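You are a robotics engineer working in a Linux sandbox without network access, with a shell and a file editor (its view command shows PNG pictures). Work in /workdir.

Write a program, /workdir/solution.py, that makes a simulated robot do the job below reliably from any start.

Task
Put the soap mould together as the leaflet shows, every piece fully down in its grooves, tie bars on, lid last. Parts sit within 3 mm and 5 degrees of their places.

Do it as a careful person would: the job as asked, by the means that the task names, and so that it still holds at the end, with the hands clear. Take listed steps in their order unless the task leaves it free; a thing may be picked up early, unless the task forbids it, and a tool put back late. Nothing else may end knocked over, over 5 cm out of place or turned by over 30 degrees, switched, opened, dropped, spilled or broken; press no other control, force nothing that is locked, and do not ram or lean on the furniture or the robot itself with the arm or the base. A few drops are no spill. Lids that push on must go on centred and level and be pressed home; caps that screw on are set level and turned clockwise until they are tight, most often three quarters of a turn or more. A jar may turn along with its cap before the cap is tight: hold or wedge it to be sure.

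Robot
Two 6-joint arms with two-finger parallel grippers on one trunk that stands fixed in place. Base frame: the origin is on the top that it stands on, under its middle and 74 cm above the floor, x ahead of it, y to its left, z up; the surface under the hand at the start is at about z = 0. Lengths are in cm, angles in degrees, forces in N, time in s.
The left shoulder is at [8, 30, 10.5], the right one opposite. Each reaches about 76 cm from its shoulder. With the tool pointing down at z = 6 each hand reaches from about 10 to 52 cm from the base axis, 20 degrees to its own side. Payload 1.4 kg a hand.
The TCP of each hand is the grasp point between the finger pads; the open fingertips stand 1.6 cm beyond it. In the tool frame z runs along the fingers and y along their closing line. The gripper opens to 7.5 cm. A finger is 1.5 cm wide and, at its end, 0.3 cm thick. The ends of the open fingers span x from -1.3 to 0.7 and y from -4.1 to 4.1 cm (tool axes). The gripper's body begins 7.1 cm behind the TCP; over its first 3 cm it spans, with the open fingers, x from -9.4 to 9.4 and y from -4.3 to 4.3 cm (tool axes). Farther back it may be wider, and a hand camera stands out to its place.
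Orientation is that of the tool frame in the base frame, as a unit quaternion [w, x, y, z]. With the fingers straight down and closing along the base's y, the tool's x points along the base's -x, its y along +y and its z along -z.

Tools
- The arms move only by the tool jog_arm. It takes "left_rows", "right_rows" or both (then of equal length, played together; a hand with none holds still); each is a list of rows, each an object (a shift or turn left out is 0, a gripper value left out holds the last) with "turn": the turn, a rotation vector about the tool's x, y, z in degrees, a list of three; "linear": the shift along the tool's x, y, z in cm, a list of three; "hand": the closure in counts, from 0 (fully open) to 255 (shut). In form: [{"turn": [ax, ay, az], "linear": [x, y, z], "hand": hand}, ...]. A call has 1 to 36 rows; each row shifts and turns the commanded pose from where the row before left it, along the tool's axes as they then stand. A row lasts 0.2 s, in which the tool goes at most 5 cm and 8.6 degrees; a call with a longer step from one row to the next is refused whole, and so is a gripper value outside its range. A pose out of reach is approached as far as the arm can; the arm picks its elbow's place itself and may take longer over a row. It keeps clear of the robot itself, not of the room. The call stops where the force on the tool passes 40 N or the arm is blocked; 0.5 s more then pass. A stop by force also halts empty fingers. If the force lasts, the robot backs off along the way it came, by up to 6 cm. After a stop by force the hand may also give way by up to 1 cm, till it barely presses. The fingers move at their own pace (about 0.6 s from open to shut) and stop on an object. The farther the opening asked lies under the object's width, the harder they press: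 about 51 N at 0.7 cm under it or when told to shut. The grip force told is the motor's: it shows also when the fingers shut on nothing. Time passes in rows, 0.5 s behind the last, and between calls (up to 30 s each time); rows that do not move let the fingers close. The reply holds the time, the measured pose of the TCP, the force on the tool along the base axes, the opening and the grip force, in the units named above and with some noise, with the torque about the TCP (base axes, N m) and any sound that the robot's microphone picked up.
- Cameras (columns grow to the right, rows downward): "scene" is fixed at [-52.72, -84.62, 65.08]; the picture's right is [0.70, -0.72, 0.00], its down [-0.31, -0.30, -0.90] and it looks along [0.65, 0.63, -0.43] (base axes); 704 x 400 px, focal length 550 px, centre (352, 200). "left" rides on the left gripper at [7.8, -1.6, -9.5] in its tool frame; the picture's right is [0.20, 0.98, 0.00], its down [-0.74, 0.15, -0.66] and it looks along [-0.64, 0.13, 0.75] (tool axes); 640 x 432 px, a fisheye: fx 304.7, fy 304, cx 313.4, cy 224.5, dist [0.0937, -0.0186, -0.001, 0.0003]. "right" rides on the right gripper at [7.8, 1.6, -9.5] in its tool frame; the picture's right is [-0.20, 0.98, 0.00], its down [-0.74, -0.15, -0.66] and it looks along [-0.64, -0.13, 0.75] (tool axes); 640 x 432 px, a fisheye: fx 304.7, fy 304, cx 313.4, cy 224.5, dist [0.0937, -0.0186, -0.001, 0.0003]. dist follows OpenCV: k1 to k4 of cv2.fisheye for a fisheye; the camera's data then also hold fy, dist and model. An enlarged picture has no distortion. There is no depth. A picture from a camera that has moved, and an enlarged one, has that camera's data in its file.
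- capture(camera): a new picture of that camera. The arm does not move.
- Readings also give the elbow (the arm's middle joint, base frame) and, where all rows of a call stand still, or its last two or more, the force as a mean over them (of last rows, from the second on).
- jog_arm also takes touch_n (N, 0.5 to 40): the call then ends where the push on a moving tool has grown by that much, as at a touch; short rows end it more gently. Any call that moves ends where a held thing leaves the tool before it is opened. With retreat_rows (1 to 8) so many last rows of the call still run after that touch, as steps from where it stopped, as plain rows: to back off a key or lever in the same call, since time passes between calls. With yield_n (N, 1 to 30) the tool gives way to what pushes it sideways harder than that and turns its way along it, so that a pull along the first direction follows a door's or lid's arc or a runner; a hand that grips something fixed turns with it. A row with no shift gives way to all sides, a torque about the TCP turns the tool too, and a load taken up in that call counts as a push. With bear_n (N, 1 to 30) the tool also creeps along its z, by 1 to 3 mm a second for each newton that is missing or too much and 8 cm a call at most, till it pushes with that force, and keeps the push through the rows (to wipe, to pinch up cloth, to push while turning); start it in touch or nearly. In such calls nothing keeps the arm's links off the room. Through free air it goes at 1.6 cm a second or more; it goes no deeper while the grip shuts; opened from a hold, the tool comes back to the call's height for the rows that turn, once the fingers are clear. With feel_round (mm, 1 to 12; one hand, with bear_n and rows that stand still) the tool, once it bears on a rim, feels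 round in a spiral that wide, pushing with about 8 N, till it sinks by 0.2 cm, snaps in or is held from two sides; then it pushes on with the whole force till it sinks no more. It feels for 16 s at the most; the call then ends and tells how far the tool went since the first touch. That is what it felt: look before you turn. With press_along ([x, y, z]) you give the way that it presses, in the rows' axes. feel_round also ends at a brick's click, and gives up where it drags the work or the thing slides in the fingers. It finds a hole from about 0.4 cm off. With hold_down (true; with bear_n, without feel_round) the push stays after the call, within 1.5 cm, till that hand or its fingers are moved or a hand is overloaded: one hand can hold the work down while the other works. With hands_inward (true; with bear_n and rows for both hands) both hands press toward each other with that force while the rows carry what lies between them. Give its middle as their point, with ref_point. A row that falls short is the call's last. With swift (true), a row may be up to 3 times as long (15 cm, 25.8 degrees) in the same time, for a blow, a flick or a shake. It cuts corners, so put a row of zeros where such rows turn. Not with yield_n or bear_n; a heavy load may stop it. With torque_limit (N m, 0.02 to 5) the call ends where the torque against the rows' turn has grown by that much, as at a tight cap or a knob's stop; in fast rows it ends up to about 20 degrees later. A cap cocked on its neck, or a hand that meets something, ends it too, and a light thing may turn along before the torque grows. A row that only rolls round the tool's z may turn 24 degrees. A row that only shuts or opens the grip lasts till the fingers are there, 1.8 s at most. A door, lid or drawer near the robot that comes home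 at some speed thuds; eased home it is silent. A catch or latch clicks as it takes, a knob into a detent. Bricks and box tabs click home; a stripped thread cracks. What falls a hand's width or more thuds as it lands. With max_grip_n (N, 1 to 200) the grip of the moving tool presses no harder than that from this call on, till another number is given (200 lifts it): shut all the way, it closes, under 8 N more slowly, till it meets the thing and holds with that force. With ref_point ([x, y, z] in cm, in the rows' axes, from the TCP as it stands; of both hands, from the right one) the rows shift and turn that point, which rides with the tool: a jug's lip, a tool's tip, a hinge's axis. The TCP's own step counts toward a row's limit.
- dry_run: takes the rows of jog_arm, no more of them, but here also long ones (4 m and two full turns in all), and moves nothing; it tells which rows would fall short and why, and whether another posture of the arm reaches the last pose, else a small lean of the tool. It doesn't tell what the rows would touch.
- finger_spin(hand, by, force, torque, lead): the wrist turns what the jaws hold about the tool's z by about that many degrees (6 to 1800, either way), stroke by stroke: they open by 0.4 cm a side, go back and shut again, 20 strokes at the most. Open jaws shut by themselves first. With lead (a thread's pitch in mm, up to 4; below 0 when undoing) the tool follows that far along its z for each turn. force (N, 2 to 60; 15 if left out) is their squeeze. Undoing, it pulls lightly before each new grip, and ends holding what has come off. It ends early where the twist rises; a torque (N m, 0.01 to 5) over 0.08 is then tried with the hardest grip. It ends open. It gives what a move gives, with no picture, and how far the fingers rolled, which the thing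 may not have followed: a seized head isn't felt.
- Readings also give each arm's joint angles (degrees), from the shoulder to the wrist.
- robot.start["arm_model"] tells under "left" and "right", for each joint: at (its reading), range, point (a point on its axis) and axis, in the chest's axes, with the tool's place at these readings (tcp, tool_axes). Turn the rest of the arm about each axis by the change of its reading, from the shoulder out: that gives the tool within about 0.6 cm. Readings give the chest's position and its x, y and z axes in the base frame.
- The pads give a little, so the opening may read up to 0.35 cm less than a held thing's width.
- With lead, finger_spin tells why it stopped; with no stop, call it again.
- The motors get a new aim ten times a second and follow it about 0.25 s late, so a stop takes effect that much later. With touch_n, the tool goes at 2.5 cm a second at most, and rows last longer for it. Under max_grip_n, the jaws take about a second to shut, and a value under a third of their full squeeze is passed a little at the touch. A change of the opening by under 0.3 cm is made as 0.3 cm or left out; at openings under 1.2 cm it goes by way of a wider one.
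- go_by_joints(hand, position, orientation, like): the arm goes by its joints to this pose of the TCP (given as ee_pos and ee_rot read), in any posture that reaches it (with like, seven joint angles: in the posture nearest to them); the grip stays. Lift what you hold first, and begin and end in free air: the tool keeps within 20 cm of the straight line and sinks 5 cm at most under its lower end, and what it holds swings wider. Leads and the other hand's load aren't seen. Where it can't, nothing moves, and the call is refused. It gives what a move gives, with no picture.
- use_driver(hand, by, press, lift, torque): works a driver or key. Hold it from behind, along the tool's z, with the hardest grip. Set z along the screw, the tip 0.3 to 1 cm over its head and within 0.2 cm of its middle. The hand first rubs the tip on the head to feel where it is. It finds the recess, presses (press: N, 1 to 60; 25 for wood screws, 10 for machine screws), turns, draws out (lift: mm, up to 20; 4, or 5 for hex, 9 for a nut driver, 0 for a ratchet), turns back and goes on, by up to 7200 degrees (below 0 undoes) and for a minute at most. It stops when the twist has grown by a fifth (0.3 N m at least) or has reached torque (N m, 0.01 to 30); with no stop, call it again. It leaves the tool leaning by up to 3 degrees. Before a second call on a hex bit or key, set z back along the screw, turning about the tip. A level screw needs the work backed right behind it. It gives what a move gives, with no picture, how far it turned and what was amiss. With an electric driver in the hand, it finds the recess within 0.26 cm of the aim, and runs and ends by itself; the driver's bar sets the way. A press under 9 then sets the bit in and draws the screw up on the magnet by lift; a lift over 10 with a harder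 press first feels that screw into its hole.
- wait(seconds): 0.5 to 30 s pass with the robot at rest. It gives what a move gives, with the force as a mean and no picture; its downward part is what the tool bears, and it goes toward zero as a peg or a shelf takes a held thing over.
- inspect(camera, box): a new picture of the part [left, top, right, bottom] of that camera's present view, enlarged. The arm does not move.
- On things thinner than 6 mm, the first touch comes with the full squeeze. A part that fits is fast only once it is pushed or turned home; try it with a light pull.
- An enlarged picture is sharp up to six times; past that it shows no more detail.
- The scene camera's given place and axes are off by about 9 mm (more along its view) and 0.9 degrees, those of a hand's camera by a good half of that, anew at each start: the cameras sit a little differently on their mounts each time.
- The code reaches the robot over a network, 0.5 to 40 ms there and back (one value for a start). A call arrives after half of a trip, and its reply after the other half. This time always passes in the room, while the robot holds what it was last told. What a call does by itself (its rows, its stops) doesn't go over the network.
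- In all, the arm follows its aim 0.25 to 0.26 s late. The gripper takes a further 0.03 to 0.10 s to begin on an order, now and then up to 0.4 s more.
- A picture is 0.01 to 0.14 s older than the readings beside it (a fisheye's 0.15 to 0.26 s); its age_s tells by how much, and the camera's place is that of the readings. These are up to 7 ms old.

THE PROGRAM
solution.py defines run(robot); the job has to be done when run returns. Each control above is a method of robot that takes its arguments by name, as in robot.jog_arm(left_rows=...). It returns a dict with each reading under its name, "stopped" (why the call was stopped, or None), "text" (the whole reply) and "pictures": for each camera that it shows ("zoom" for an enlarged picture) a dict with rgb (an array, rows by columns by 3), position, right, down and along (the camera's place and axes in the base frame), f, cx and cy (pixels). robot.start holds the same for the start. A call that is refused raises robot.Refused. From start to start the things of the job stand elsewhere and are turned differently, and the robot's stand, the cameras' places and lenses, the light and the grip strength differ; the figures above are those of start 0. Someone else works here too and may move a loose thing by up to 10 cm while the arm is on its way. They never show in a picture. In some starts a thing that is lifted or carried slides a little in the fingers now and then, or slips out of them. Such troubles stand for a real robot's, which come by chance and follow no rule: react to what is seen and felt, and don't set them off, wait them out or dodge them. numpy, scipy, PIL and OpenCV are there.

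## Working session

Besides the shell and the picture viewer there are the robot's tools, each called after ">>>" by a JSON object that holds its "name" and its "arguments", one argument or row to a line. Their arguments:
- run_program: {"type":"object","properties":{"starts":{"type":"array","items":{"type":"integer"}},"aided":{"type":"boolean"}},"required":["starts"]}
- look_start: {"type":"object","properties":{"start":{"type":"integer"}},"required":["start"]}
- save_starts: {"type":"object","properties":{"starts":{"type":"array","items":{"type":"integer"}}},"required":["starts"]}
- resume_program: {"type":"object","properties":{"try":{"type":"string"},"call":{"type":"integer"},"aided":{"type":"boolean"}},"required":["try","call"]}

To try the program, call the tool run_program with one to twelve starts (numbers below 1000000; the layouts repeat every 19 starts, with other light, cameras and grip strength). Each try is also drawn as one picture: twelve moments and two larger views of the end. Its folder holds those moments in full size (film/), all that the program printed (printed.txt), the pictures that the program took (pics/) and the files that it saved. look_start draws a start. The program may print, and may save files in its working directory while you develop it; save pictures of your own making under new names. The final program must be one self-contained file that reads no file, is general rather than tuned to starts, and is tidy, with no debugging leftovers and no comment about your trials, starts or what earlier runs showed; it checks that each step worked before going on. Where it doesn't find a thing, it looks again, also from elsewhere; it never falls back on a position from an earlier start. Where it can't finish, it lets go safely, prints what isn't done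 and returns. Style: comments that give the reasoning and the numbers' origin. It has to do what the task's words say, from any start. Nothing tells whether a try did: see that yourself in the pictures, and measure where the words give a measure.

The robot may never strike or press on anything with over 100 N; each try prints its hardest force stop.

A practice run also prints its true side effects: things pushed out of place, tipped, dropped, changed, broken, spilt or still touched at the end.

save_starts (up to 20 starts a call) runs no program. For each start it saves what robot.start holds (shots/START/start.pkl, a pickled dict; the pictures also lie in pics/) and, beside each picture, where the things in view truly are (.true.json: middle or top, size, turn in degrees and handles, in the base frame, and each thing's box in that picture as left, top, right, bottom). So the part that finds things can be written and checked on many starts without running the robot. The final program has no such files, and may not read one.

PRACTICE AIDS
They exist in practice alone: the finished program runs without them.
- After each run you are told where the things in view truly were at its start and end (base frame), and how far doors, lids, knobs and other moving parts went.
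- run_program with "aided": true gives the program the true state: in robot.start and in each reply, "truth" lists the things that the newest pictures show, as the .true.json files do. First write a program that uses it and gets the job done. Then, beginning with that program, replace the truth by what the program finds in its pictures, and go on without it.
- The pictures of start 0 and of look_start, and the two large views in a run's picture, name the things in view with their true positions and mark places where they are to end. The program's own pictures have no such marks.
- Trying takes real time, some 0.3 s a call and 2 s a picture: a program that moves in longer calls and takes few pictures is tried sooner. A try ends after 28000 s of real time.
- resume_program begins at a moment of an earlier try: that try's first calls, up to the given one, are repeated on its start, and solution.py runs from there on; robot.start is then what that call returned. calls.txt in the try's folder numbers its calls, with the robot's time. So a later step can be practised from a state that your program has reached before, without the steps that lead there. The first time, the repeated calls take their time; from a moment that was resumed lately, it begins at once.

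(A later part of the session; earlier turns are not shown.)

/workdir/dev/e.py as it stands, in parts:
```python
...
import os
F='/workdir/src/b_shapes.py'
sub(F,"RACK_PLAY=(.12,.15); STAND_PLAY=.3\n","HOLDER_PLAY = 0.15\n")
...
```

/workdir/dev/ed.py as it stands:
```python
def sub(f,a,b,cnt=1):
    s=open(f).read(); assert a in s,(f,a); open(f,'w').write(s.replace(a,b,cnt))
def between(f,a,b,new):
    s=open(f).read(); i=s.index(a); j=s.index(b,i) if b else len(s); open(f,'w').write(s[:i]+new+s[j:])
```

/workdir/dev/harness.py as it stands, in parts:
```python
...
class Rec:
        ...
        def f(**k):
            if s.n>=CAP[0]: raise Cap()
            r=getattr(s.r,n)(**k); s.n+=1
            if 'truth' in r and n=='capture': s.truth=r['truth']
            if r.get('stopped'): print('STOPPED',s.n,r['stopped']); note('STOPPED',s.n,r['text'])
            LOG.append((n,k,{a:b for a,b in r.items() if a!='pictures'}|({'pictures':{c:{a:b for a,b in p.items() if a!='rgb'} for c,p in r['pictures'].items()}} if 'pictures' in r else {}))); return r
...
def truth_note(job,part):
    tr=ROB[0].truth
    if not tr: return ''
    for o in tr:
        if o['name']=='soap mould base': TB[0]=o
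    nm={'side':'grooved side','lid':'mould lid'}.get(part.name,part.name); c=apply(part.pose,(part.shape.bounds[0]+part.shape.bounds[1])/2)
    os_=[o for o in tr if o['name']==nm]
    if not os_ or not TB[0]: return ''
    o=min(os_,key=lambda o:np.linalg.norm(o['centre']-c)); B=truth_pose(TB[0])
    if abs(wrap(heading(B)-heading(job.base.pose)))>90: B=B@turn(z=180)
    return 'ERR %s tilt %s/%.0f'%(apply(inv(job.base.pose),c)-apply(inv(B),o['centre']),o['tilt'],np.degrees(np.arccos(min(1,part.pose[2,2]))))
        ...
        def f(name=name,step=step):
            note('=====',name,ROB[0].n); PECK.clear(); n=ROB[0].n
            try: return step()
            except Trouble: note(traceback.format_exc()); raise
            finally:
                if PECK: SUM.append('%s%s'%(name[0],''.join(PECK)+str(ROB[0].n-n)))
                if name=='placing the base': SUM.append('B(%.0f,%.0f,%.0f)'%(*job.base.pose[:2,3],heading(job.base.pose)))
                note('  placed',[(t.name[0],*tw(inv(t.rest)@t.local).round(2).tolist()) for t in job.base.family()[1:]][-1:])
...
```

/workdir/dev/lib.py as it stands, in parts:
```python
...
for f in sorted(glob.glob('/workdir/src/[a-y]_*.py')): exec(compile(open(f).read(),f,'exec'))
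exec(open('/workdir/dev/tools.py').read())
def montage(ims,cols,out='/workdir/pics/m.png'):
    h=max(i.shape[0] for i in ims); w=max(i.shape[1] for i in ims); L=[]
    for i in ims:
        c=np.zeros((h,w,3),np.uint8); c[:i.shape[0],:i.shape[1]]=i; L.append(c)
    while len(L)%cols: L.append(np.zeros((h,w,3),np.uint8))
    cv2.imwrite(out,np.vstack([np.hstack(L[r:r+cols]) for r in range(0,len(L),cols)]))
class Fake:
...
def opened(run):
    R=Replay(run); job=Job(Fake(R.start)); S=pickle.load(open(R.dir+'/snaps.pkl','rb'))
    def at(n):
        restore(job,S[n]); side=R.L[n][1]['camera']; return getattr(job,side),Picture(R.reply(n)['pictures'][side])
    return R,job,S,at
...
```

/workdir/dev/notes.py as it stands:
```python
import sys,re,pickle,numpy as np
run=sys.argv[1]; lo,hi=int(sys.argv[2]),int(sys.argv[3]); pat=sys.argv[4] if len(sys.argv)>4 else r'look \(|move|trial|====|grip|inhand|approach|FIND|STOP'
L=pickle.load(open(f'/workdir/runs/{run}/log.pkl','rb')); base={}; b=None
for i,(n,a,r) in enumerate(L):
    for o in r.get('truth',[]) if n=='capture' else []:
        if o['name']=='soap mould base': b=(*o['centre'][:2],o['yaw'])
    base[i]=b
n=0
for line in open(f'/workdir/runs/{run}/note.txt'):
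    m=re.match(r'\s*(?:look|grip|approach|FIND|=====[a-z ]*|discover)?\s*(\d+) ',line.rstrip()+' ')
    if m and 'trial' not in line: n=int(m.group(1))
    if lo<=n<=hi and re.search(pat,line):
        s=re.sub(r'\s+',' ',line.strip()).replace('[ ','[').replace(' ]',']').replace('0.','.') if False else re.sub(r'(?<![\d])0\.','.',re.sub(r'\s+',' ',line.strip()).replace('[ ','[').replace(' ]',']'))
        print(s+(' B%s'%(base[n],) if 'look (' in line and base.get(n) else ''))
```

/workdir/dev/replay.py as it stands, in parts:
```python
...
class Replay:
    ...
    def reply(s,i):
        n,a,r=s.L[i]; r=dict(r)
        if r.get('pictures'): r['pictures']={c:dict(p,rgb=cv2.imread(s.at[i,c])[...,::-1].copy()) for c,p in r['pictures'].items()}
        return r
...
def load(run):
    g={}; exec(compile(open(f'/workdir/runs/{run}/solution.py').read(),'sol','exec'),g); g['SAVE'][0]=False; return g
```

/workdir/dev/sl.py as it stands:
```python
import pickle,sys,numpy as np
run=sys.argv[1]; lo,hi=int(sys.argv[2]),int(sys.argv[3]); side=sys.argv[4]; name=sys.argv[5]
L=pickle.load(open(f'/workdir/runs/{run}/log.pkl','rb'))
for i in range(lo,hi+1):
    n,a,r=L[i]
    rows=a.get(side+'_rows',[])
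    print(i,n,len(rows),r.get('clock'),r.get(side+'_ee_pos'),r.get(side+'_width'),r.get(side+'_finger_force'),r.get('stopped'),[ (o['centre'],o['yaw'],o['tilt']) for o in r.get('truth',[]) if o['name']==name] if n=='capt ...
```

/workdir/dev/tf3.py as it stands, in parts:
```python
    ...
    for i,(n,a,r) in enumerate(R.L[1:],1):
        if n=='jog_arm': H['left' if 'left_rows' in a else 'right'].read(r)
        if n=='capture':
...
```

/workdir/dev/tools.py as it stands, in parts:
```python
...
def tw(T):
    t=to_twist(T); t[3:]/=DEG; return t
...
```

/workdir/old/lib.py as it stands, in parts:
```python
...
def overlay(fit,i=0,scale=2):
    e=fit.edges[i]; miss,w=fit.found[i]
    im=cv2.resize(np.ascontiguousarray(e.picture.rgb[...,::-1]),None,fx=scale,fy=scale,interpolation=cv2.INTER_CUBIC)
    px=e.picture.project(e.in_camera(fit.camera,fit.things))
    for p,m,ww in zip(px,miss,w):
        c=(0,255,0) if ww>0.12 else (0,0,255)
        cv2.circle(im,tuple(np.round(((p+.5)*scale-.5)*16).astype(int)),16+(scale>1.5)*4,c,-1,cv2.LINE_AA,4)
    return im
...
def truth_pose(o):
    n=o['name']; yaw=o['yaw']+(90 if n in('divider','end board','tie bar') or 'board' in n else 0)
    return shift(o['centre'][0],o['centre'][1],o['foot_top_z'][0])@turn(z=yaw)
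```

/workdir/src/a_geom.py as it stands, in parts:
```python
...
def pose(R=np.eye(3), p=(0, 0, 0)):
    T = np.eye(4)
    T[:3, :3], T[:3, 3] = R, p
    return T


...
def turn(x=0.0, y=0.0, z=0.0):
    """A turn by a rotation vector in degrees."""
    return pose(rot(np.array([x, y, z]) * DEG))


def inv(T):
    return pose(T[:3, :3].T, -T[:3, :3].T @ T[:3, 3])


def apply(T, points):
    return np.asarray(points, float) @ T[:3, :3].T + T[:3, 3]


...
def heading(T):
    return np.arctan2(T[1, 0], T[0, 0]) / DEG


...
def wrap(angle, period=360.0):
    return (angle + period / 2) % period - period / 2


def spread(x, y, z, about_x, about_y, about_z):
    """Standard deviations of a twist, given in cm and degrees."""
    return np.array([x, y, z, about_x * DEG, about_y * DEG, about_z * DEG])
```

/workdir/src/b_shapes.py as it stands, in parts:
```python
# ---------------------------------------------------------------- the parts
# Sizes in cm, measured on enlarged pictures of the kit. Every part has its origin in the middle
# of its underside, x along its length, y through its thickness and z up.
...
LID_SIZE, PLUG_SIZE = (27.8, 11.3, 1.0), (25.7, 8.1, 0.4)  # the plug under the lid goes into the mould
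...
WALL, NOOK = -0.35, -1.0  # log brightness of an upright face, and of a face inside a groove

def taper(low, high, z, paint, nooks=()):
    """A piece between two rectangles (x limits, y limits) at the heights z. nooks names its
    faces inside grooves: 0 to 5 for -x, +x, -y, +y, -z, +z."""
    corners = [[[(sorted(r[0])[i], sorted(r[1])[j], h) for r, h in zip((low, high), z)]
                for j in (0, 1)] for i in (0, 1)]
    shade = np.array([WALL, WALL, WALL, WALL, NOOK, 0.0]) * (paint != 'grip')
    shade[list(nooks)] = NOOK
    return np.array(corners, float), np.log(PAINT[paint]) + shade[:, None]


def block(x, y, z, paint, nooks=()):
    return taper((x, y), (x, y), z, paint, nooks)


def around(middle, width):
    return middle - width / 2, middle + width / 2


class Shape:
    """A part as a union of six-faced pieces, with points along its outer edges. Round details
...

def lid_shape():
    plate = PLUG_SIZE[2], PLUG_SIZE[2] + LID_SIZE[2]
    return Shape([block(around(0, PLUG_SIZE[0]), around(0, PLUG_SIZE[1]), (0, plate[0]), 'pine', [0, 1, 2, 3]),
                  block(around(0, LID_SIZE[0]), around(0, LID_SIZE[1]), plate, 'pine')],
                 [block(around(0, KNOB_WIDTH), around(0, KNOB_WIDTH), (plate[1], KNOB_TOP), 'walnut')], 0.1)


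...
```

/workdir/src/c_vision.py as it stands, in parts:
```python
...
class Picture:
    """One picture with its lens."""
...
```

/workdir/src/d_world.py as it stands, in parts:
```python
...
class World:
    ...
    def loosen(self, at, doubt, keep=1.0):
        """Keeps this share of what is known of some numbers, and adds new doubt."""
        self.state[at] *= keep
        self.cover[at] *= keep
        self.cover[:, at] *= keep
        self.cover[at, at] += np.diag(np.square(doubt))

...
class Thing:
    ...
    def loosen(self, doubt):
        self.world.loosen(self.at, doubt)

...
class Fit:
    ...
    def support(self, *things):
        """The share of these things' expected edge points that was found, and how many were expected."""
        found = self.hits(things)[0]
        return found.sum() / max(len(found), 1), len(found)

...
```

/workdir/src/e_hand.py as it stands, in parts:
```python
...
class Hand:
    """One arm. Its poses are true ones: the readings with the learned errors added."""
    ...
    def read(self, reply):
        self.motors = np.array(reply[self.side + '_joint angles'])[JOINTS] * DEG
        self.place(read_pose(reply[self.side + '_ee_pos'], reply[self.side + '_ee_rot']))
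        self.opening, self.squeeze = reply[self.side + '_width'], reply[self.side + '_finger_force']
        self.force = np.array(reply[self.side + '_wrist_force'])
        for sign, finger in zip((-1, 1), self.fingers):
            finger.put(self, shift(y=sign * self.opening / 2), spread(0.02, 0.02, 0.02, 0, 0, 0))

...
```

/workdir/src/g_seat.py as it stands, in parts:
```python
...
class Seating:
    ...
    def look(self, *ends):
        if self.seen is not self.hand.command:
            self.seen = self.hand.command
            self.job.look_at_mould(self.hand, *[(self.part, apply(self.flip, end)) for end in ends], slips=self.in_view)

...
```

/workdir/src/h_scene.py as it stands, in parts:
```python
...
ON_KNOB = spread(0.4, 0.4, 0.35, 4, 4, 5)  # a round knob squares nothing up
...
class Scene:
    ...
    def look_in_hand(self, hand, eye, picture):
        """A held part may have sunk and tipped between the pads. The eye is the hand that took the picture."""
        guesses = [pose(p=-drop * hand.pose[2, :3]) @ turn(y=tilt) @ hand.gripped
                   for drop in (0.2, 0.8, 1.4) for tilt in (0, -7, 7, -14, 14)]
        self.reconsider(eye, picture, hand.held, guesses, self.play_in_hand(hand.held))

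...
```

View /workdir/pics/m.png

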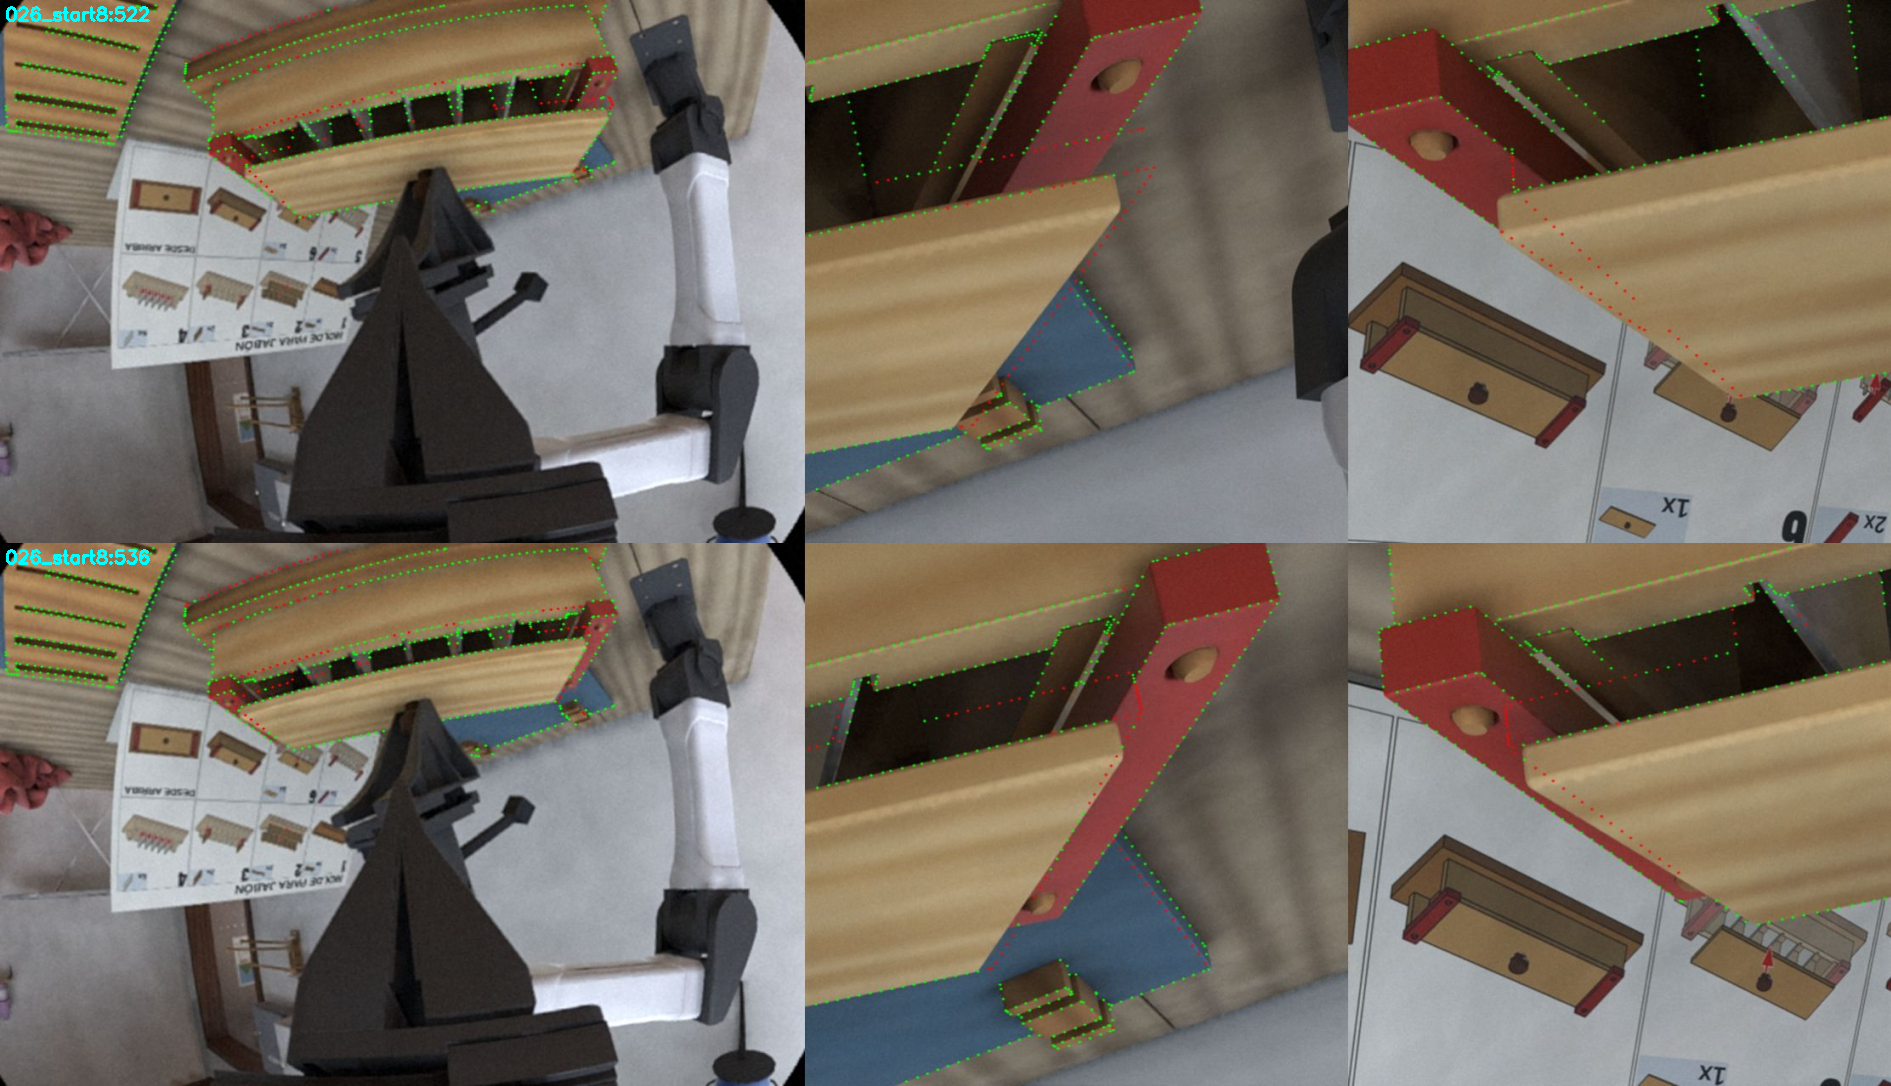

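```bash
cd /workdir && python3 - <<'E'
import sys; sys.path.insert(0,'/workdir/dev')
from ed import *
B='/workdir/src/b_shapes.py'
sub(B,'''def taper(low, high, z, paint, nooks=()):''','''def taper(low, high, z, paint, nooks=(), wall=WALL):''')
sub(B,"np.array([WALL, WALL, WALL, WALL, NOOK, 0.0])","np.array([wall, wall, wall, wall, NOOK, 0.0])")
sub(B,'''def block(x, y, z, paint, nooks=()):
    return taper((x, y), (x, y), z, paint, nooks)''','''def block(x, y, z, paint, nooks=(), wall=WALL):
    return taper((x, y), (x, y), z, paint, nooks, wall)''')
sub(B,"def lid_shape():\n",'''def lid_shape():
    """The light may show its rim as bright as its top, so only its outline counts."""
''')
sub(B,"around(0, LID_SIZE[1]), plate, 'pine')]","around(0, LID_SIZE[1]), plate, 'pine', wall=0)]")
E
cat > dev/tl.py <<'E'
from lib import *
run=sys.argv[1]; R,job,S,at=opened(run); L=R.L; N=int(sys.argv[2]) if len(sys.argv)>2 else 10
lidi=5+[t for t in job.world.things].index(job.lid)
n0=min(n for n in S if S[n]['hands'][0]['held']==lidi)
class Bot:
    def capture(s,camera): return R.reply(s.n)
    def inspect(s,camera,box):
        s.n+=1
        return R.reply(s.n)
bot=Bot(); job.left.robot=job.right.robot=bot
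def enlarge(h,picture,spot,size):
    if L[bot.n+1][0]!='inspect': return None
    return Picture(bot.inspect(0,0)['pictures']['zoom'])
Hand.enlarge=enlarge
def err(n):
    tr=L[n][2]['truth']; o=[o for o in tr if o['name']=='mould lid'][0]; b=[o for o in tr if o['name']=='soap mould base']
    if not b: return ''
    B=truth_pose(b[0]); B=B@turn(z=180*(abs(wrap(heading(B)-heading(job.base.pose)))>90))
    c=apply(job.lid.pose,job.lid.shape.bounds.mean(0)); e=apply(inv(job.base.pose),c)-apply(inv(B),o['centre'])
    return '%s yaw %.1f tilt %.1f/%d'%(e,wrap(heading(job.lid.pose)-o['yaw'],180)-wrap(heading(job.base.pose)-b[0]['yaw'],180),np.degrees(np.arccos(min(1,job.lid.pose[2,2]))),o['tilt'])
h,pic=at(n0); n=n0; k=0; out=[]
while k<N and n<len(L):
    name,a,r=L[n]
    if name=='jog_arm':
        getattr(job,'left' if 'left_rows' in a else 'right').read(r)
        if job.left.opening>3.5: break
    if name=='capture':
        bot.n=n; b=job.lid.local
        if n==n0: job.look_in_hand(h,h,pic); f=h.look(picture=pic)
        elif a['camera']=='right':
            job.base.loosen(spread(0.05, 0.05, 0, 0, 0, 0.15)); job.lid.loosen(ON_KNOB/float(os.environ.get('D',4)))
            p=job.right.capture(); job.look_in_hand(job.left,job.right,p); f=job.right.look((job.lid,(0,0,0)),(job.lid,(0,0,0)),picture=p); k+=1
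            out.append(np.hstack([overlay(f,0,1.48)[:639]]+[cv2.resize(overlay(f,i,1),(639,639)) for i in range(1,len(f.edges))]))
        else: f=job.left.look()
        print(n,a['camera'][0],'%.2f %d'%f.support(job.lid),'d',tw(inv(b)@job.lid.local).round(1),err(n))
    n+=1
if out: montage([cv2.resize(o,None,fx=.85,fy=.85) for o in out[:2]],1)
E
export OMP_NUM_THREADS=1; (python3 dev/tl.py 026_start15 6 > /tmp/o1 2>&1 &) ; python3 dev/tl.py 026_start8 6; sleep 3; cat /tmp/o1
```

```text
516 l 0.98 125 d [ 0.   0.1 -0.   0.  -0.2  0.3] [ 0.13  0.2  -0.05] yaw -0.8 tilt 6.9/7
520 r 0.72 259 d [-0.2 -0.  -0.  -0.1  0.1  0.2] [-0.2   0.17 -0.01] yaw -0.1 tilt 1.6/1
523 l 0.91 91 d [-0.1  0.   0.  -0.2 -0.2 -0.4] [-0.26  0.08  0.01] yaw -0.5 tilt 1.4/1
528 r 0.99 250 d [ 0.2  0.1 -0.   0.2 -0.1  0. ] [ 0.02  0.11 -0.04] yaw -0.8 tilt 3.5/3
531 l 0.86 125 d [-0.  -0.   0.  -0.   0.1  0. ] [-0.05  0.13 -0.07] yaw -0.8 tilt 3.5/3
534 r 0.99 244 d [-0.   0.  -0.   0.   0.1  0.1] [-0.01  0.1  -0.01] yaw -0.8 tilt 3.3/3
537 l 0.89 133 d [ 0.   0.   0.  -0.1 -0.  -0.2] [-0.09  0.15  0.  ] yaw -0.9 tilt 3.3/3
539 r 1.00 244 d [ 0.  -0.  -0.  -0.   0.   0.2] [-0.01  0.04 -0.06] yaw -0.8 tilt 3.3/3
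542 l 0.98 133 d [ 0.  -0.  -0.   0.  -0.1 -0.3] [-0.07  0.05 -0.06] yaw -1.0 tilt 3.3/3
545 r 1.00 247 d [-0.   0.  -0.  -0.1  0.   0.2] [-0.03  0.05 -0.  ] yaw -0.0 tilt 3.5/3
548 l 0.93 135 d [ 0.   0.   0.  -0.  -0.  -0.3] [-0.05  0.11  0.01] yaw -0.3 tilt 3.6/3
554 r 0.98 242 d [ 0.1  0.   0.  -0.5 -1.6  0.1] [ 0.02  0.08 -0.03] yaw -0.5 tilt 4.3/4
543 l 0.98 112 d [ 0.   0.   0.  -0.2 -0.4  0.3] [ 0.12  0.31 -0.06] yaw 0.3 tilt 3.4/3
547 r 1.00 232 d [-0.  -0.   0.  -0.3  0.2 -0.1] [ 0.04  0.13 -0.02] yaw -0.1 tilt 6.9/7
550 l 0.95 110 d [-0.1  0.   0.   0.3 -0.2 -0.1] [0.01 0.1  0.01] yaw -0.3 tilt 6.9/7
553 r 0.99 259 d [ 0.   0.1 -0.   0.1 -0.2 -0.1] [-0.05  0.08 -0.03] yaw 0.2 tilt 0.9/1
556 l 0.96 81 d [-0.   0.   0.  -0.2  0.3  0. ] [-0.04  0.1  -0.03] yaw 0.2 tilt 0.9/1
559 r 0.98 248 d [-0.  -0.  -0.   0.  -0.  -0.2] [-0.03  0.11  0.01] yaw 0.1 tilt 0.8/1
562 l 0.99 78 d [ 0.   0.   0.  -0.   0.1  0.1] [-0.03  0.12 -0.01] yaw 0.1 tilt 0.8/1
566 r 1.00 252 d [ 0.  -0.  -0.   0.1 -0.1 -0.2] [-0.07  0.13  0.02] yaw -0.5 tilt 3.0/3
569 l 0.98 91 d [ 0.   0.1  0.1 -0.   0.2 -0. ] [-0.06  0.2   0.01] yaw -0.5 tilt 3.0/3
575 r 1.00 256 d [ 0.  -0.   0.   0.  -0.   0.1] [-0.03  0.08 -0.03] yaw -0.7 tilt 0.9/1
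578 l 0.99 85 d [-0. -0. -0. -0.  0.  0.] [-0.02  0.14 -0.04] yaw -0.7 tilt 0.8/1
584 r 0.99 162 d [ 0.   0.1 -0.  -0.  -0.   0.2] [-0.03  0.18 -0.06] yaw 0.2 tilt 0.7/0
```

View /workdir/pics/m.png

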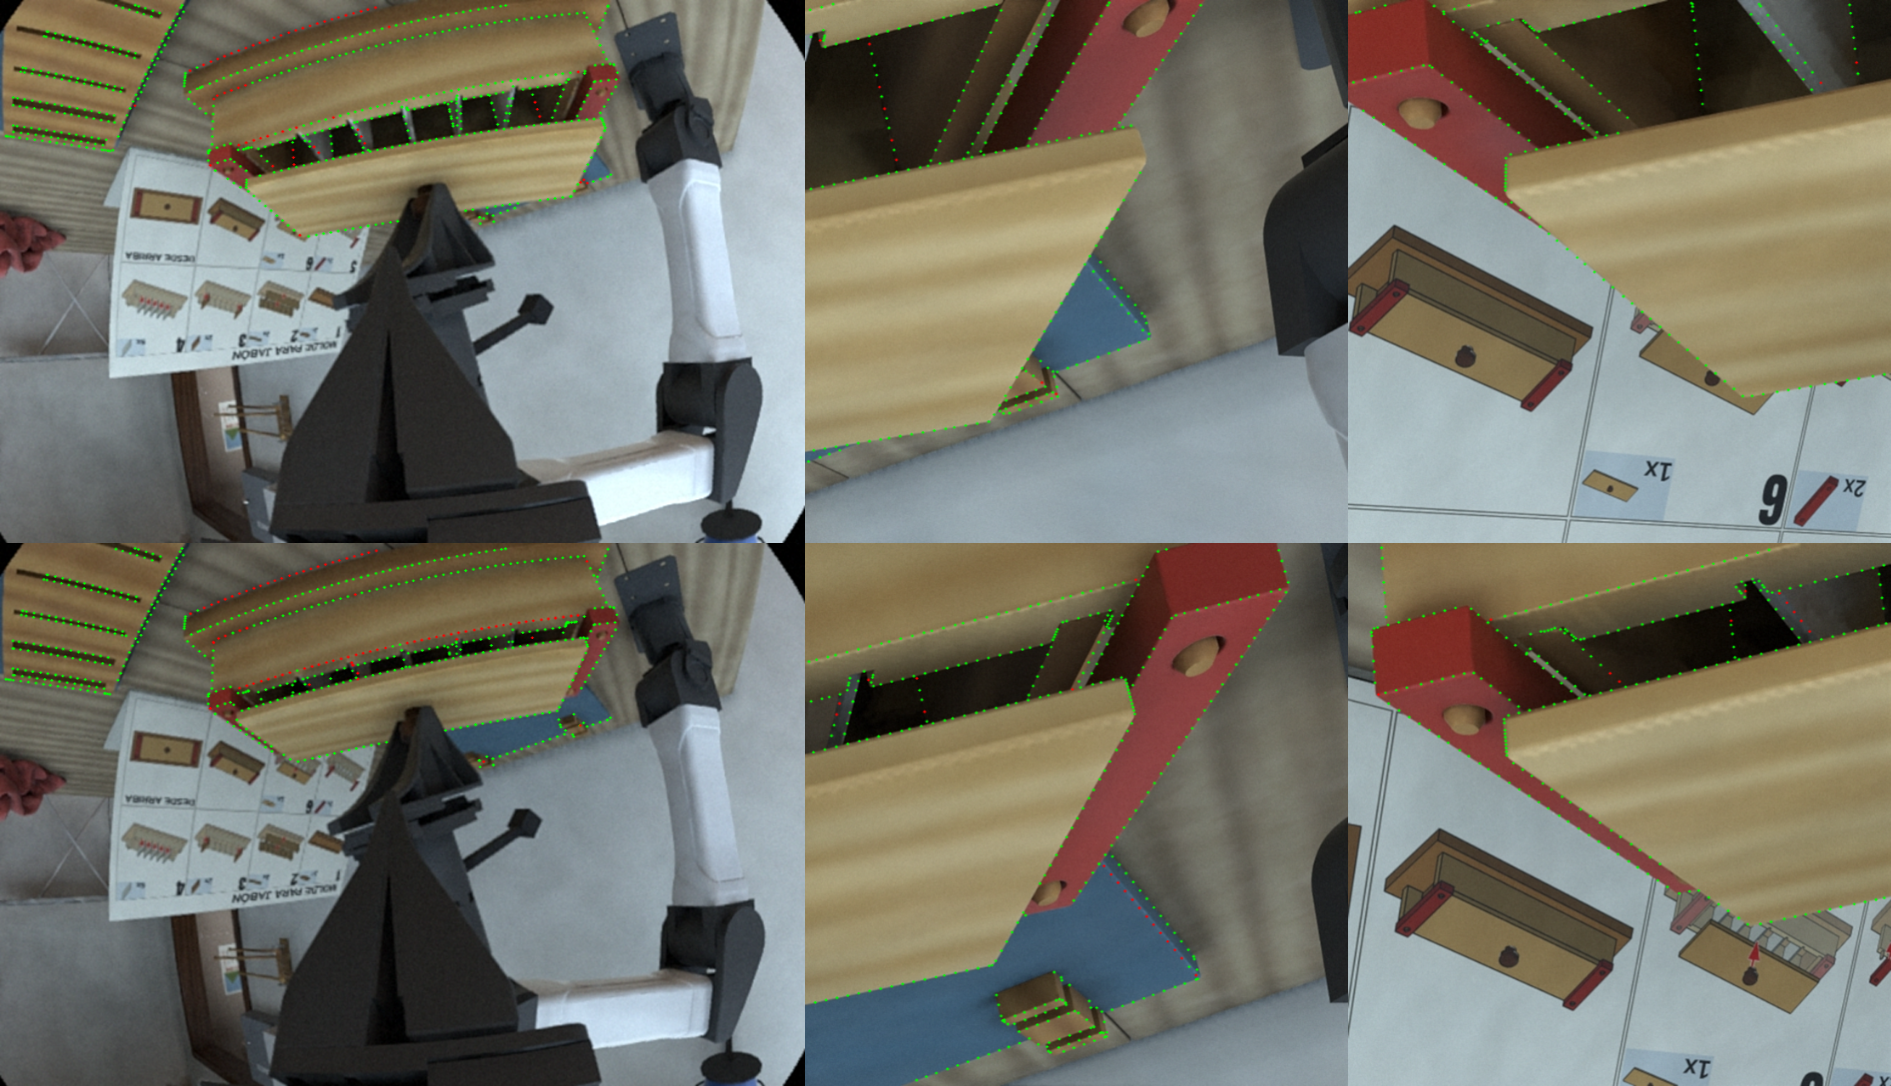

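```bash
cd /workdir && grep -h "sits" runs/026_start{8,15,18,7}/note.txt | cut -c1-150 | awk 'NR%11>=9 || NR%11<=2' | head -24; python3 - <<'E'
import json,glob
f=glob.glob('/workdir/shots/0/pics/*left*.true.json')[0]; 
for o in json.load(open(f)):
    if 'lid' in str(o): print(o)
E
```

```text
  sits 70 True [-0.01 -0.03  0.04 -0.28  0.12  0.03] ERR [0.03 0.02 0.04] tilt 0/0
  sits 97 True [ 0.02  0.04  0.06  0.68 -0.09 -0.07] ERR [0.06 0.03 0.06] tilt 0/1
  sits 414 True [-0.05 -0.01  0.02  0.3   0.03 -0.11] ERR [-0.04 -0.02 -0.06] tilt 0/0
  sits 453 True [ 0.09 -0.02  0.02 -0.21 -0.03 -0.09] ERR [ 0.04  0.09 -0.05] tilt 0/0
  sits 497 True [ 0.05 -0.   -0.01 -0.24 -0.05  0.06] ERR [ 0.05 -0.14 -0.05] tilt 0/0
  sits 81 True [-0.05 -0.01  0.04 -0.14  0.16  0.03] ERR [-0.03  0.02  0.04] tilt 0/0
  sits 119 True [ 0.09 -0.03  0.06 -0.18 -0.08 -0.05] ERR [ 0.02 -0.01  0.05] tilt 0/0
  sits 450 True [-0.05 -0.    0.02 -0.29  0.04 -0.04] ERR [-0.02 -0.01 -0.05] tilt 0/0
  sits 488 True [ 0.07  0.08  0.04 -0.68  0.04  0.21] ERR [-0.03  0.05 -0.04] tilt 0/1
  sits 524 True [-0.02  0.03  0.04 -0.45  0.07 -0.09] ERR [-0.03 -0.09  0.02] tilt 0/0
  sits 747 False [-0.33 -0.02 -0.92  2.86  0.12  0.14] ERR [-0.43  1.22 -1.22] tilt 3/3
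  sits 83 True [-0.08 -0.05  0.04 -0.36  0.14 -0.09] ERR [-0.02 -0.01  0.04] tilt 0/0
  sits 356 True [ 0.18  0.04  0.01 -0.05 -0.1  -0.04] ERR [ 0.1  -0.23 -0.08] tilt 0/0
  sits 398 True [ 0.2   0.01 -0.   -0.19 -0.06 -0.15] ERR [ 0.07 -0.22 -0.09] tilt 0/0
  sits 435 True [-0.03 -0.06  0.07  1.01  0.03 -0.01] ERR [ 0.05 -0.04  0.02] tilt 0/1
  sits 504 True [-0.05  0.03  0.02 -0.3   0.07 -0.26] ERR [ 0.11 -0.37 -0.05] tilt 0/0
  sits 671 False [ 0.17 -0.42  0.15 -1.2   0.01  0.61] ERR [ 0.05 -0.11 -0.05] tilt 2/2
  sits 342 True [-0.08  0.    0.01  0.15  0.05 -0.22] ERR [-0.07  0.17 -0.09] tilt 0/0
  sits 395 True [-0.14 -0.01  0.   -0.09  0.07 -0.15] ERR [-0.11  0.05 -0.09] tilt 0/0
  sits 469 True [-0.16 -0.04 -0.01  0.02  0.1  -0.05] ERR [-0.08  0.09 -0.08] tilt 0/0
  sits 511 True [-0.1  -0.01  0.01 -0.02  0.07 -0.18] ERR [-0.05  0.08 -0.05] tilt 0/0
  sits 609 True [ 0.06  0.    0.09 -0.66  0.13 -0.37] ERR [-0.06  0.02  0.  ] tilt 0/1
```

```bash
cd /workdir && python3 - <<'E'
import pickle
L=pickle.load(open('/workdir/runs/026_start8/log.pkl','rb'))
print([o for o in L[0][2]['truth'] if 'lid' in o['name']])
E
cat > dev/tl2.py <<'E'
import sys,os,subprocess,re,numpy as np
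from concurrent.futures import ThreadPoolExecutor
src=open('/workdir/dev/tl.py').read()
def go(a):
    tag,pre,run,noleft=a
    s=src.replace("run=sys.argv[1];",pre+"\nrun=sys.argv[1];").replace("if out: montage","if 0: montage")
    if noleft: s=s.replace("else: f=job.left.look()","else: job.left.capture(); n+=1; continue")
    o=subprocess.run(['python3','-c','import sys; sys.path.insert(0,"/workdir/dev")\n'+s,run,'5'],capture_output=True,text=True)
    if o.stderr: print(o.stderr[-300:])
    E={c:np.array([[float(x) for x in re.findall(r'\[([^\]]*)\]',l)[1].split()] for l in o.stdout.split('\n')[3:] if ' %s '%c in l and l.count('[')>1]) for c in 'rl'}
    return tag,run[4:],[E[c].mean(0).round(2).tolist() for c in 'rl' if len(E[c])]
V=[('base','',0),('noleft','',1),('w11.4','LID_SIZE=(27.8,11.4,1.0)',0),('w11.2','LID_SIZE=(27.8,11.2,1.0)',0)]
for r in ThreadPoolExecutor(2).map(go,[(t,p,run,nl) for t,p,nl in V for run in ('026_start8','026_start15','026_start0','026_start7')]): print(r)
E
OMP_NUM_THREADS=1 python3 dev/tl2.py
```

```text
[{'name': 'mould lid', 'centre': [34.6, 27.7, 3.2], 'size': [27.8, 11.3, 4.0], 'yaw': 146.0, 'tilt': 7, 'foot_top_z': [-0.2, 6.6]}]
('base', 'start8', [[-0.01, 0.08, -0.03], [-0.07, 0.11, -0.04]])
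('base', 'start15', [[-0.05, 0.1, -0.01], [-0.04, 0.14, -0.01]])
('base', 'start0', [[0.03, 0.03, 0.0], [-0.04, 0.01, 0.06]])
('base', 'start7', [[-0.07, 0.17, -0.02], [-0.12, 0.21, -0.02]])
('noleft', 'start8', [[-0.01, 0.06, -0.02]])
('noleft', 'start15', [[-0.04, 0.11, 0.0]])
('noleft', 'start0', [[0.01, 0.03, -0.0]])
('noleft', 'start7', [[-0.07, 0.16, -0.03]])
('w11.4', 'start8', [[-0.01, 0.08, -0.03], [-0.07, 0.11, -0.04]])
('w11.4', 'start15', [[-0.05, 0.1, -0.01], [-0.04, 0.14, -0.01]])
('w11.4', 'start0', [[0.03, 0.03, 0.0], [-0.04, 0.01, 0.06]])
('w11.4', 'start7', [[-0.07, 0.17, -0.02], [-0.12, 0.21, -0.02]])
('w11.2', 'start8', [[-0.01, 0.08, -0.03], [-0.07, 0.11, -0.04]])
('w11.2', 'start15', [[-0.05, 0.1, -0.01], [-0.04, 0.14, -0.01]])
('w11.2', 'start0', [[0.03, 0.03, 0.0], [-0.04, 0.01, 0.06]])
('w11.2', 'start7', [[-0.07, 0.17, -0.02], [-0.12, 0.21, -0.02]])
```

```bash
cd /workdir && python3 - <<'E'
import sys; sys.path.insert(0,'/workdir/dev')
from ed import *
sub('/workdir/dev/tl.py',"    return '%s yaw","""    if os.environ.get('S'):
        ts=[o['centre'] for o in tr if o['name']=='tie bar']
        te=np.mean([apply(inv(job.base.pose)@t.pose,t.shape.middle) for t in job.ties],0)
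        return '%s sides top y %s ties est %s true %s'%(e,np.array([apply(s.local,(0,0,7.3))[1] for s in job.sides]),te,apply(inv(B),np.mean(ts,0)) if len(ts)==2 else '')
    return '%s yaw""")
E
for r in 8 7 15; do S=1 OMP_NUM_THREADS=1 python3 dev/tl.py 026_start$r 4 | cut -d']' -f2- | tail -4; done
```

```text
 [-0.05  0.13 -0.07] sides top y [-4.97  4.97] ties est [0.02 0.04 9.37] true [0.01 0.07 9.4 ]
 [-0.01  0.1  -0.01] sides top y [-4.97  4.97] ties est [0.02 0.05 9.37] true [0.01 0.07 9.4 ]
 [-0.09  0.15  0.  ] sides top y [-4.97  4.98] ties est [0.02 0.05 9.37] true [0.01 0.07 9.4 ]
 [-0.01  0.04 -0.06] sides top y [-4.96  4.98] ties est [0.02 0.06 9.37] true [0.04 0.03 9.4 ]
 [-0.13  0.23  0.02] sides top y [-4.92  4.97] ties est [0.04 0.04 9.37] true [ 0.1  -0.06  9.4 ]
 [-0.08  0.15 -0.01] sides top y [-4.92  4.97] ties est [0.04 0.04 9.37] true [ 0.1  -0.06  9.4 ]
 [-0.14  0.19 -0.03] sides top y [-4.92  4.97] ties est [0.04 0.04 9.37] true [ 0.1  -0.06  9.4 ]
 [-0.02  0.16 -0.04] sides top y [-4.92  4.97] ties est [0.04 0.04 9.37] true [ 0.1  -0.06  9.4 ]
 [-0.04  0.1  -0.03] sides top y [-4.98  4.94] ties est [-0.06 -0.04  9.38] true [-0.04 -0.03  9.4 ]
 [-0.03  0.11  0.01] sides top y [-4.97  4.94] ties est [-0.07 -0.03  9.38] true [-0.04 -0.03  9.4 ]
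 [-0.03  0.12 -0.01] sides top y [-4.97  4.94] ties est [-0.07 -0.03  9.38] true [-0.04 -0.03  9.4 ]
 [-0.07  0.13  0.02] sides top y [-4.97  4.95] ties est [-0.07 -0.03  9.38] true [-0.04 -0.03  9.4 ]
```

```bash
cd /workdir && python3 - <<'E'
import sys; sys.path.insert(0,'/workdir/dev')
from ed import *
sub('/workdir/dev/tl.py',"'d',tw(inv(b)@job.lid.local).round(1),err(n))","'d',tw(inv(b)@job.lid.local).round(1),err(n),'rms %.3f'%np.sqrt(np.mean(np.hstack([m[(w>.12)&(e.owner==f.things.index(job.lid))] for e,(m,w) in zip(f.edges,f.found)])**2)))")
between('/workdir/dev/tl2.py',"    return tag,run",None,'''    Q={c:np.mean([float(l.split()[-1]) for l in o.stdout.split('\\n')[3:] if ' %s '%c in l]) for c in 'rl'}
    return np.r_[E['r'].mean(0),Q['r'],E['l'].mean(0),Q['l']]
def lid(z0=.4,z1=1.4,bev=.1,w=11.3,l=27.8): return "import lib; lib.lid_shape=lambda:Shape([block(around(0,25.7),around(0,8.1),(0,%f),'pine',[0,1,2,3]),block(around(0,%f),around(0,%f),(%f,%f),'pine',wall=0)],[block(around(0,3),around(0,3),(%f,4),'walnut')],%f)"%(z0,l,w,z0,z1,z1,bev)
np.set_printoptions(precision=3,suppress=True)
for k in eval(sys.argv[1]):
    print(k,np.mean(list(ThreadPoolExecutor(2).map(go,[('',lid(**k),run,0) for run in ('026_start8','026_start15','026_start0','026_start7')])),0),flush=True)
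''')
E
OMP_NUM_THREADS=1 timeout 570 python3 dev/tl2.py "[{},{'bev':.2},{'bev':.02},{'z0':.5},{'z0':.3},{'z1':1.3},{'z1':1.5}]"
```

```text
{} [-0.023  0.094 -0.012  0.534 -0.068  0.118 -0.003  0.365]
{'bev': 0.2} [-0.022  0.036  0.024  0.191 -0.073  0.05   0.037  0.364]
{'bev': 0.02} [-0.022  0.158 -0.044  0.847 -0.068  0.167 -0.033  0.398]
{'z0': 0.5} [-0.021  0.042 -0.033  0.442 -0.066  0.053 -0.018  0.402]
{'z0': 0.3} [-0.023  0.11   0.033  0.773 -0.072  0.138  0.037  0.508]
{'z1': 1.3} [-0.02   0.046  0.067  0.439 -0.066  0.068  0.081  0.329]
{'z1': 1.5} [-0.022  0.108 -0.068  0.774 -0.07   0.137 -0.064  0.515]
```

```bash
cd /workdir && OMP_NUM_THREADS=1 timeout 570 python3 dev/tl2.py "[{'bev':.24},{'bev':.28},{'bev':.2,'z0':.44},{'bev':.2,'z1':1.36}]"; python3 dev/notes.py 026_start12 385 417 'look \(|move|trial|====|grip|inhand|approach|FIND|STOP|reached|hop' | cut -c1-200; python3 dev/sl.py 026_start12 396 406 right divider | cut -c1-110
```

```text
{'bev': 0.24} [-0.022 -0.005  0.041  0.151 -0.073  0.003  0.055  0.333]
{'bev': 0.28} [-0.022 -0.048  0.06   0.158 -0.07  -0.021  0.067  0.336]
{'bev': 0.2, 'z0': 0.44} [-0.02   0.012  0.016  0.204 -0.068  0.013  0.035  0.364]
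{'bev': 0.2, 'z1': 1.36} [-0.019  0.016  0.054  0.199 -0.068  0.025  0.072  0.353]
388 look (-.09 -.02) far [.83 -.11 5.86] near [.9 -.05 6.95] roll -.0 F [-1.5 -.1 17.3] tilt [-.4 -3.3] ERR [.11 .16 -.19] tilt 6/7 B(28.2, 5.7, -31.0)
hop 389 [1 1 1 1 0 0] [-.02 .58 .25 1.04 . .] miss [.02 -.65 .21 -1.36 . .04]
hop 390 [1 1 1 1 0 0] [-.03 .47 .06 1.08 . .] miss [. -.37 -.18 -.9 -.05 .]
hop 391 [1 1 1 1 0 0] [-.02 .44 .07 .99 . .] miss [.02 -.42 -.06 -1.01 . .]
hop 392 [1 1 1 1 0 0] [-.03 .42 .06 1.01 . .] miss [-.01 -.23 -.22 -.82 -.07 .11]
hop 393 [1 1 1 1 0 0] [-.04 .35 .05 .91 . .] miss [-.01 -.38 .41 -1.27 -.02 .]
394 look (-.13 -.03) far [.93 -.12 5.83] near [.99 -.05 6.87] roll .4 F [-.7 1.2 22.] tilt [-.3 -3.1] ERR [.05 .18 -.15] tilt 6/6 B(28.2, 5.7, -31.0)
hop 395 [1 1 1 1 0 0] [-.03 .37 .39 1.07 . .] miss [.01 -.27 .01 -.94 . .]
hop 396 [1 0 0 0 0 0] [.06 . . . . .] miss [-.06 -.11 .39 -.21 . .]
397 move far [-.96 .02 2.97] near [-.82 .12 4.62] roll .5 F [-.5 -.5 21.2] tilt [-.3 -3.1]
398 look (.02 .12) far [-.84 -.03 3.32] near [-.72 .07 4.86] roll .6 F [-.5 -.5 21.2] tilt [-.3 -3.4] ERR [.04 -.41 .07] tilt 25/9 B(28.2, 5.7, -31.0)
trial True depth 1.14
399 move far [-.45 -.04 3.37] near [-.44 .05 3.72] roll .1 F [.6 2.1 18.] tilt [-.3 -3.4]
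400 move far [-.91 .01 2.11] near [-.91 .04 2.22] roll .3 F [-1. 1.6 19.8] tilt [-.3 -3.4]
401 move far [-.88 . 2.04] near [-.88 .04 1.88] roll .1 F [.6 .6 27.7] tilt [-.3 -3.4]
STOPPED 402 clock: 472.7
self.move(shift(z=.5) @ self.now(), pace=.3)
def _(old,s,*a,**k): old(s,*a,**k); show(s,'move')
File "solution.py", line 1132, in move
grip 404 (7.5,) 7.46 .1
FIND 406 put_back
inhand [.13 .04 -.34 -.56 -20.42 -1.35] w .31
grip 413 (1.51,) 1.51 .0
grip 415 (2.51,) 2.5 .0
396 jog_arm 2 462.4 [32.49, 3.94, 11.78] 0.31 60.2 None  []
397 jog_arm 5 463.9 [31.73, 2.95, 9.8] 0.31 60.1 None  []
398 capture 0 None None None None None [([40.6, -19.5, 4.2], -5.0, 0), ([32.1, 3.7, 9.3], -32.0, 25), ([28.2, 
399 jog_arm 13 467.7 [31.86, 2.93, 9.38] 0.31 59.9 None  []
400 jog_arm 5 469.2 [31.59, 2.5, 8.06] 0.31 60.0 None  []
401 jog_arm 7 471.1 [31.48, 2.54, 7.88] 0.31 60.2 None  []
402 jog_arm 3 472.7 [32.22, 3.46, 9.32] 0.31 59.7 stopped in row 3 (right hand): the arm was blocked; the comm
403 jog_arm 0 473.7 [32.2, 3.41, 9.33] 0.31 59.9 None  []
404 jog_arm 0 475.4 [32.16, 3.41, 9.32] 0.31 60.0 None  []
405 jog_arm 0 476.3 [32.15, 3.4, 9.32] 0.31 60.1 None  []
406 jog_arm 2 477.2 [31.83, 3.09, 9.08] 0.31 60.5 None  []
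```

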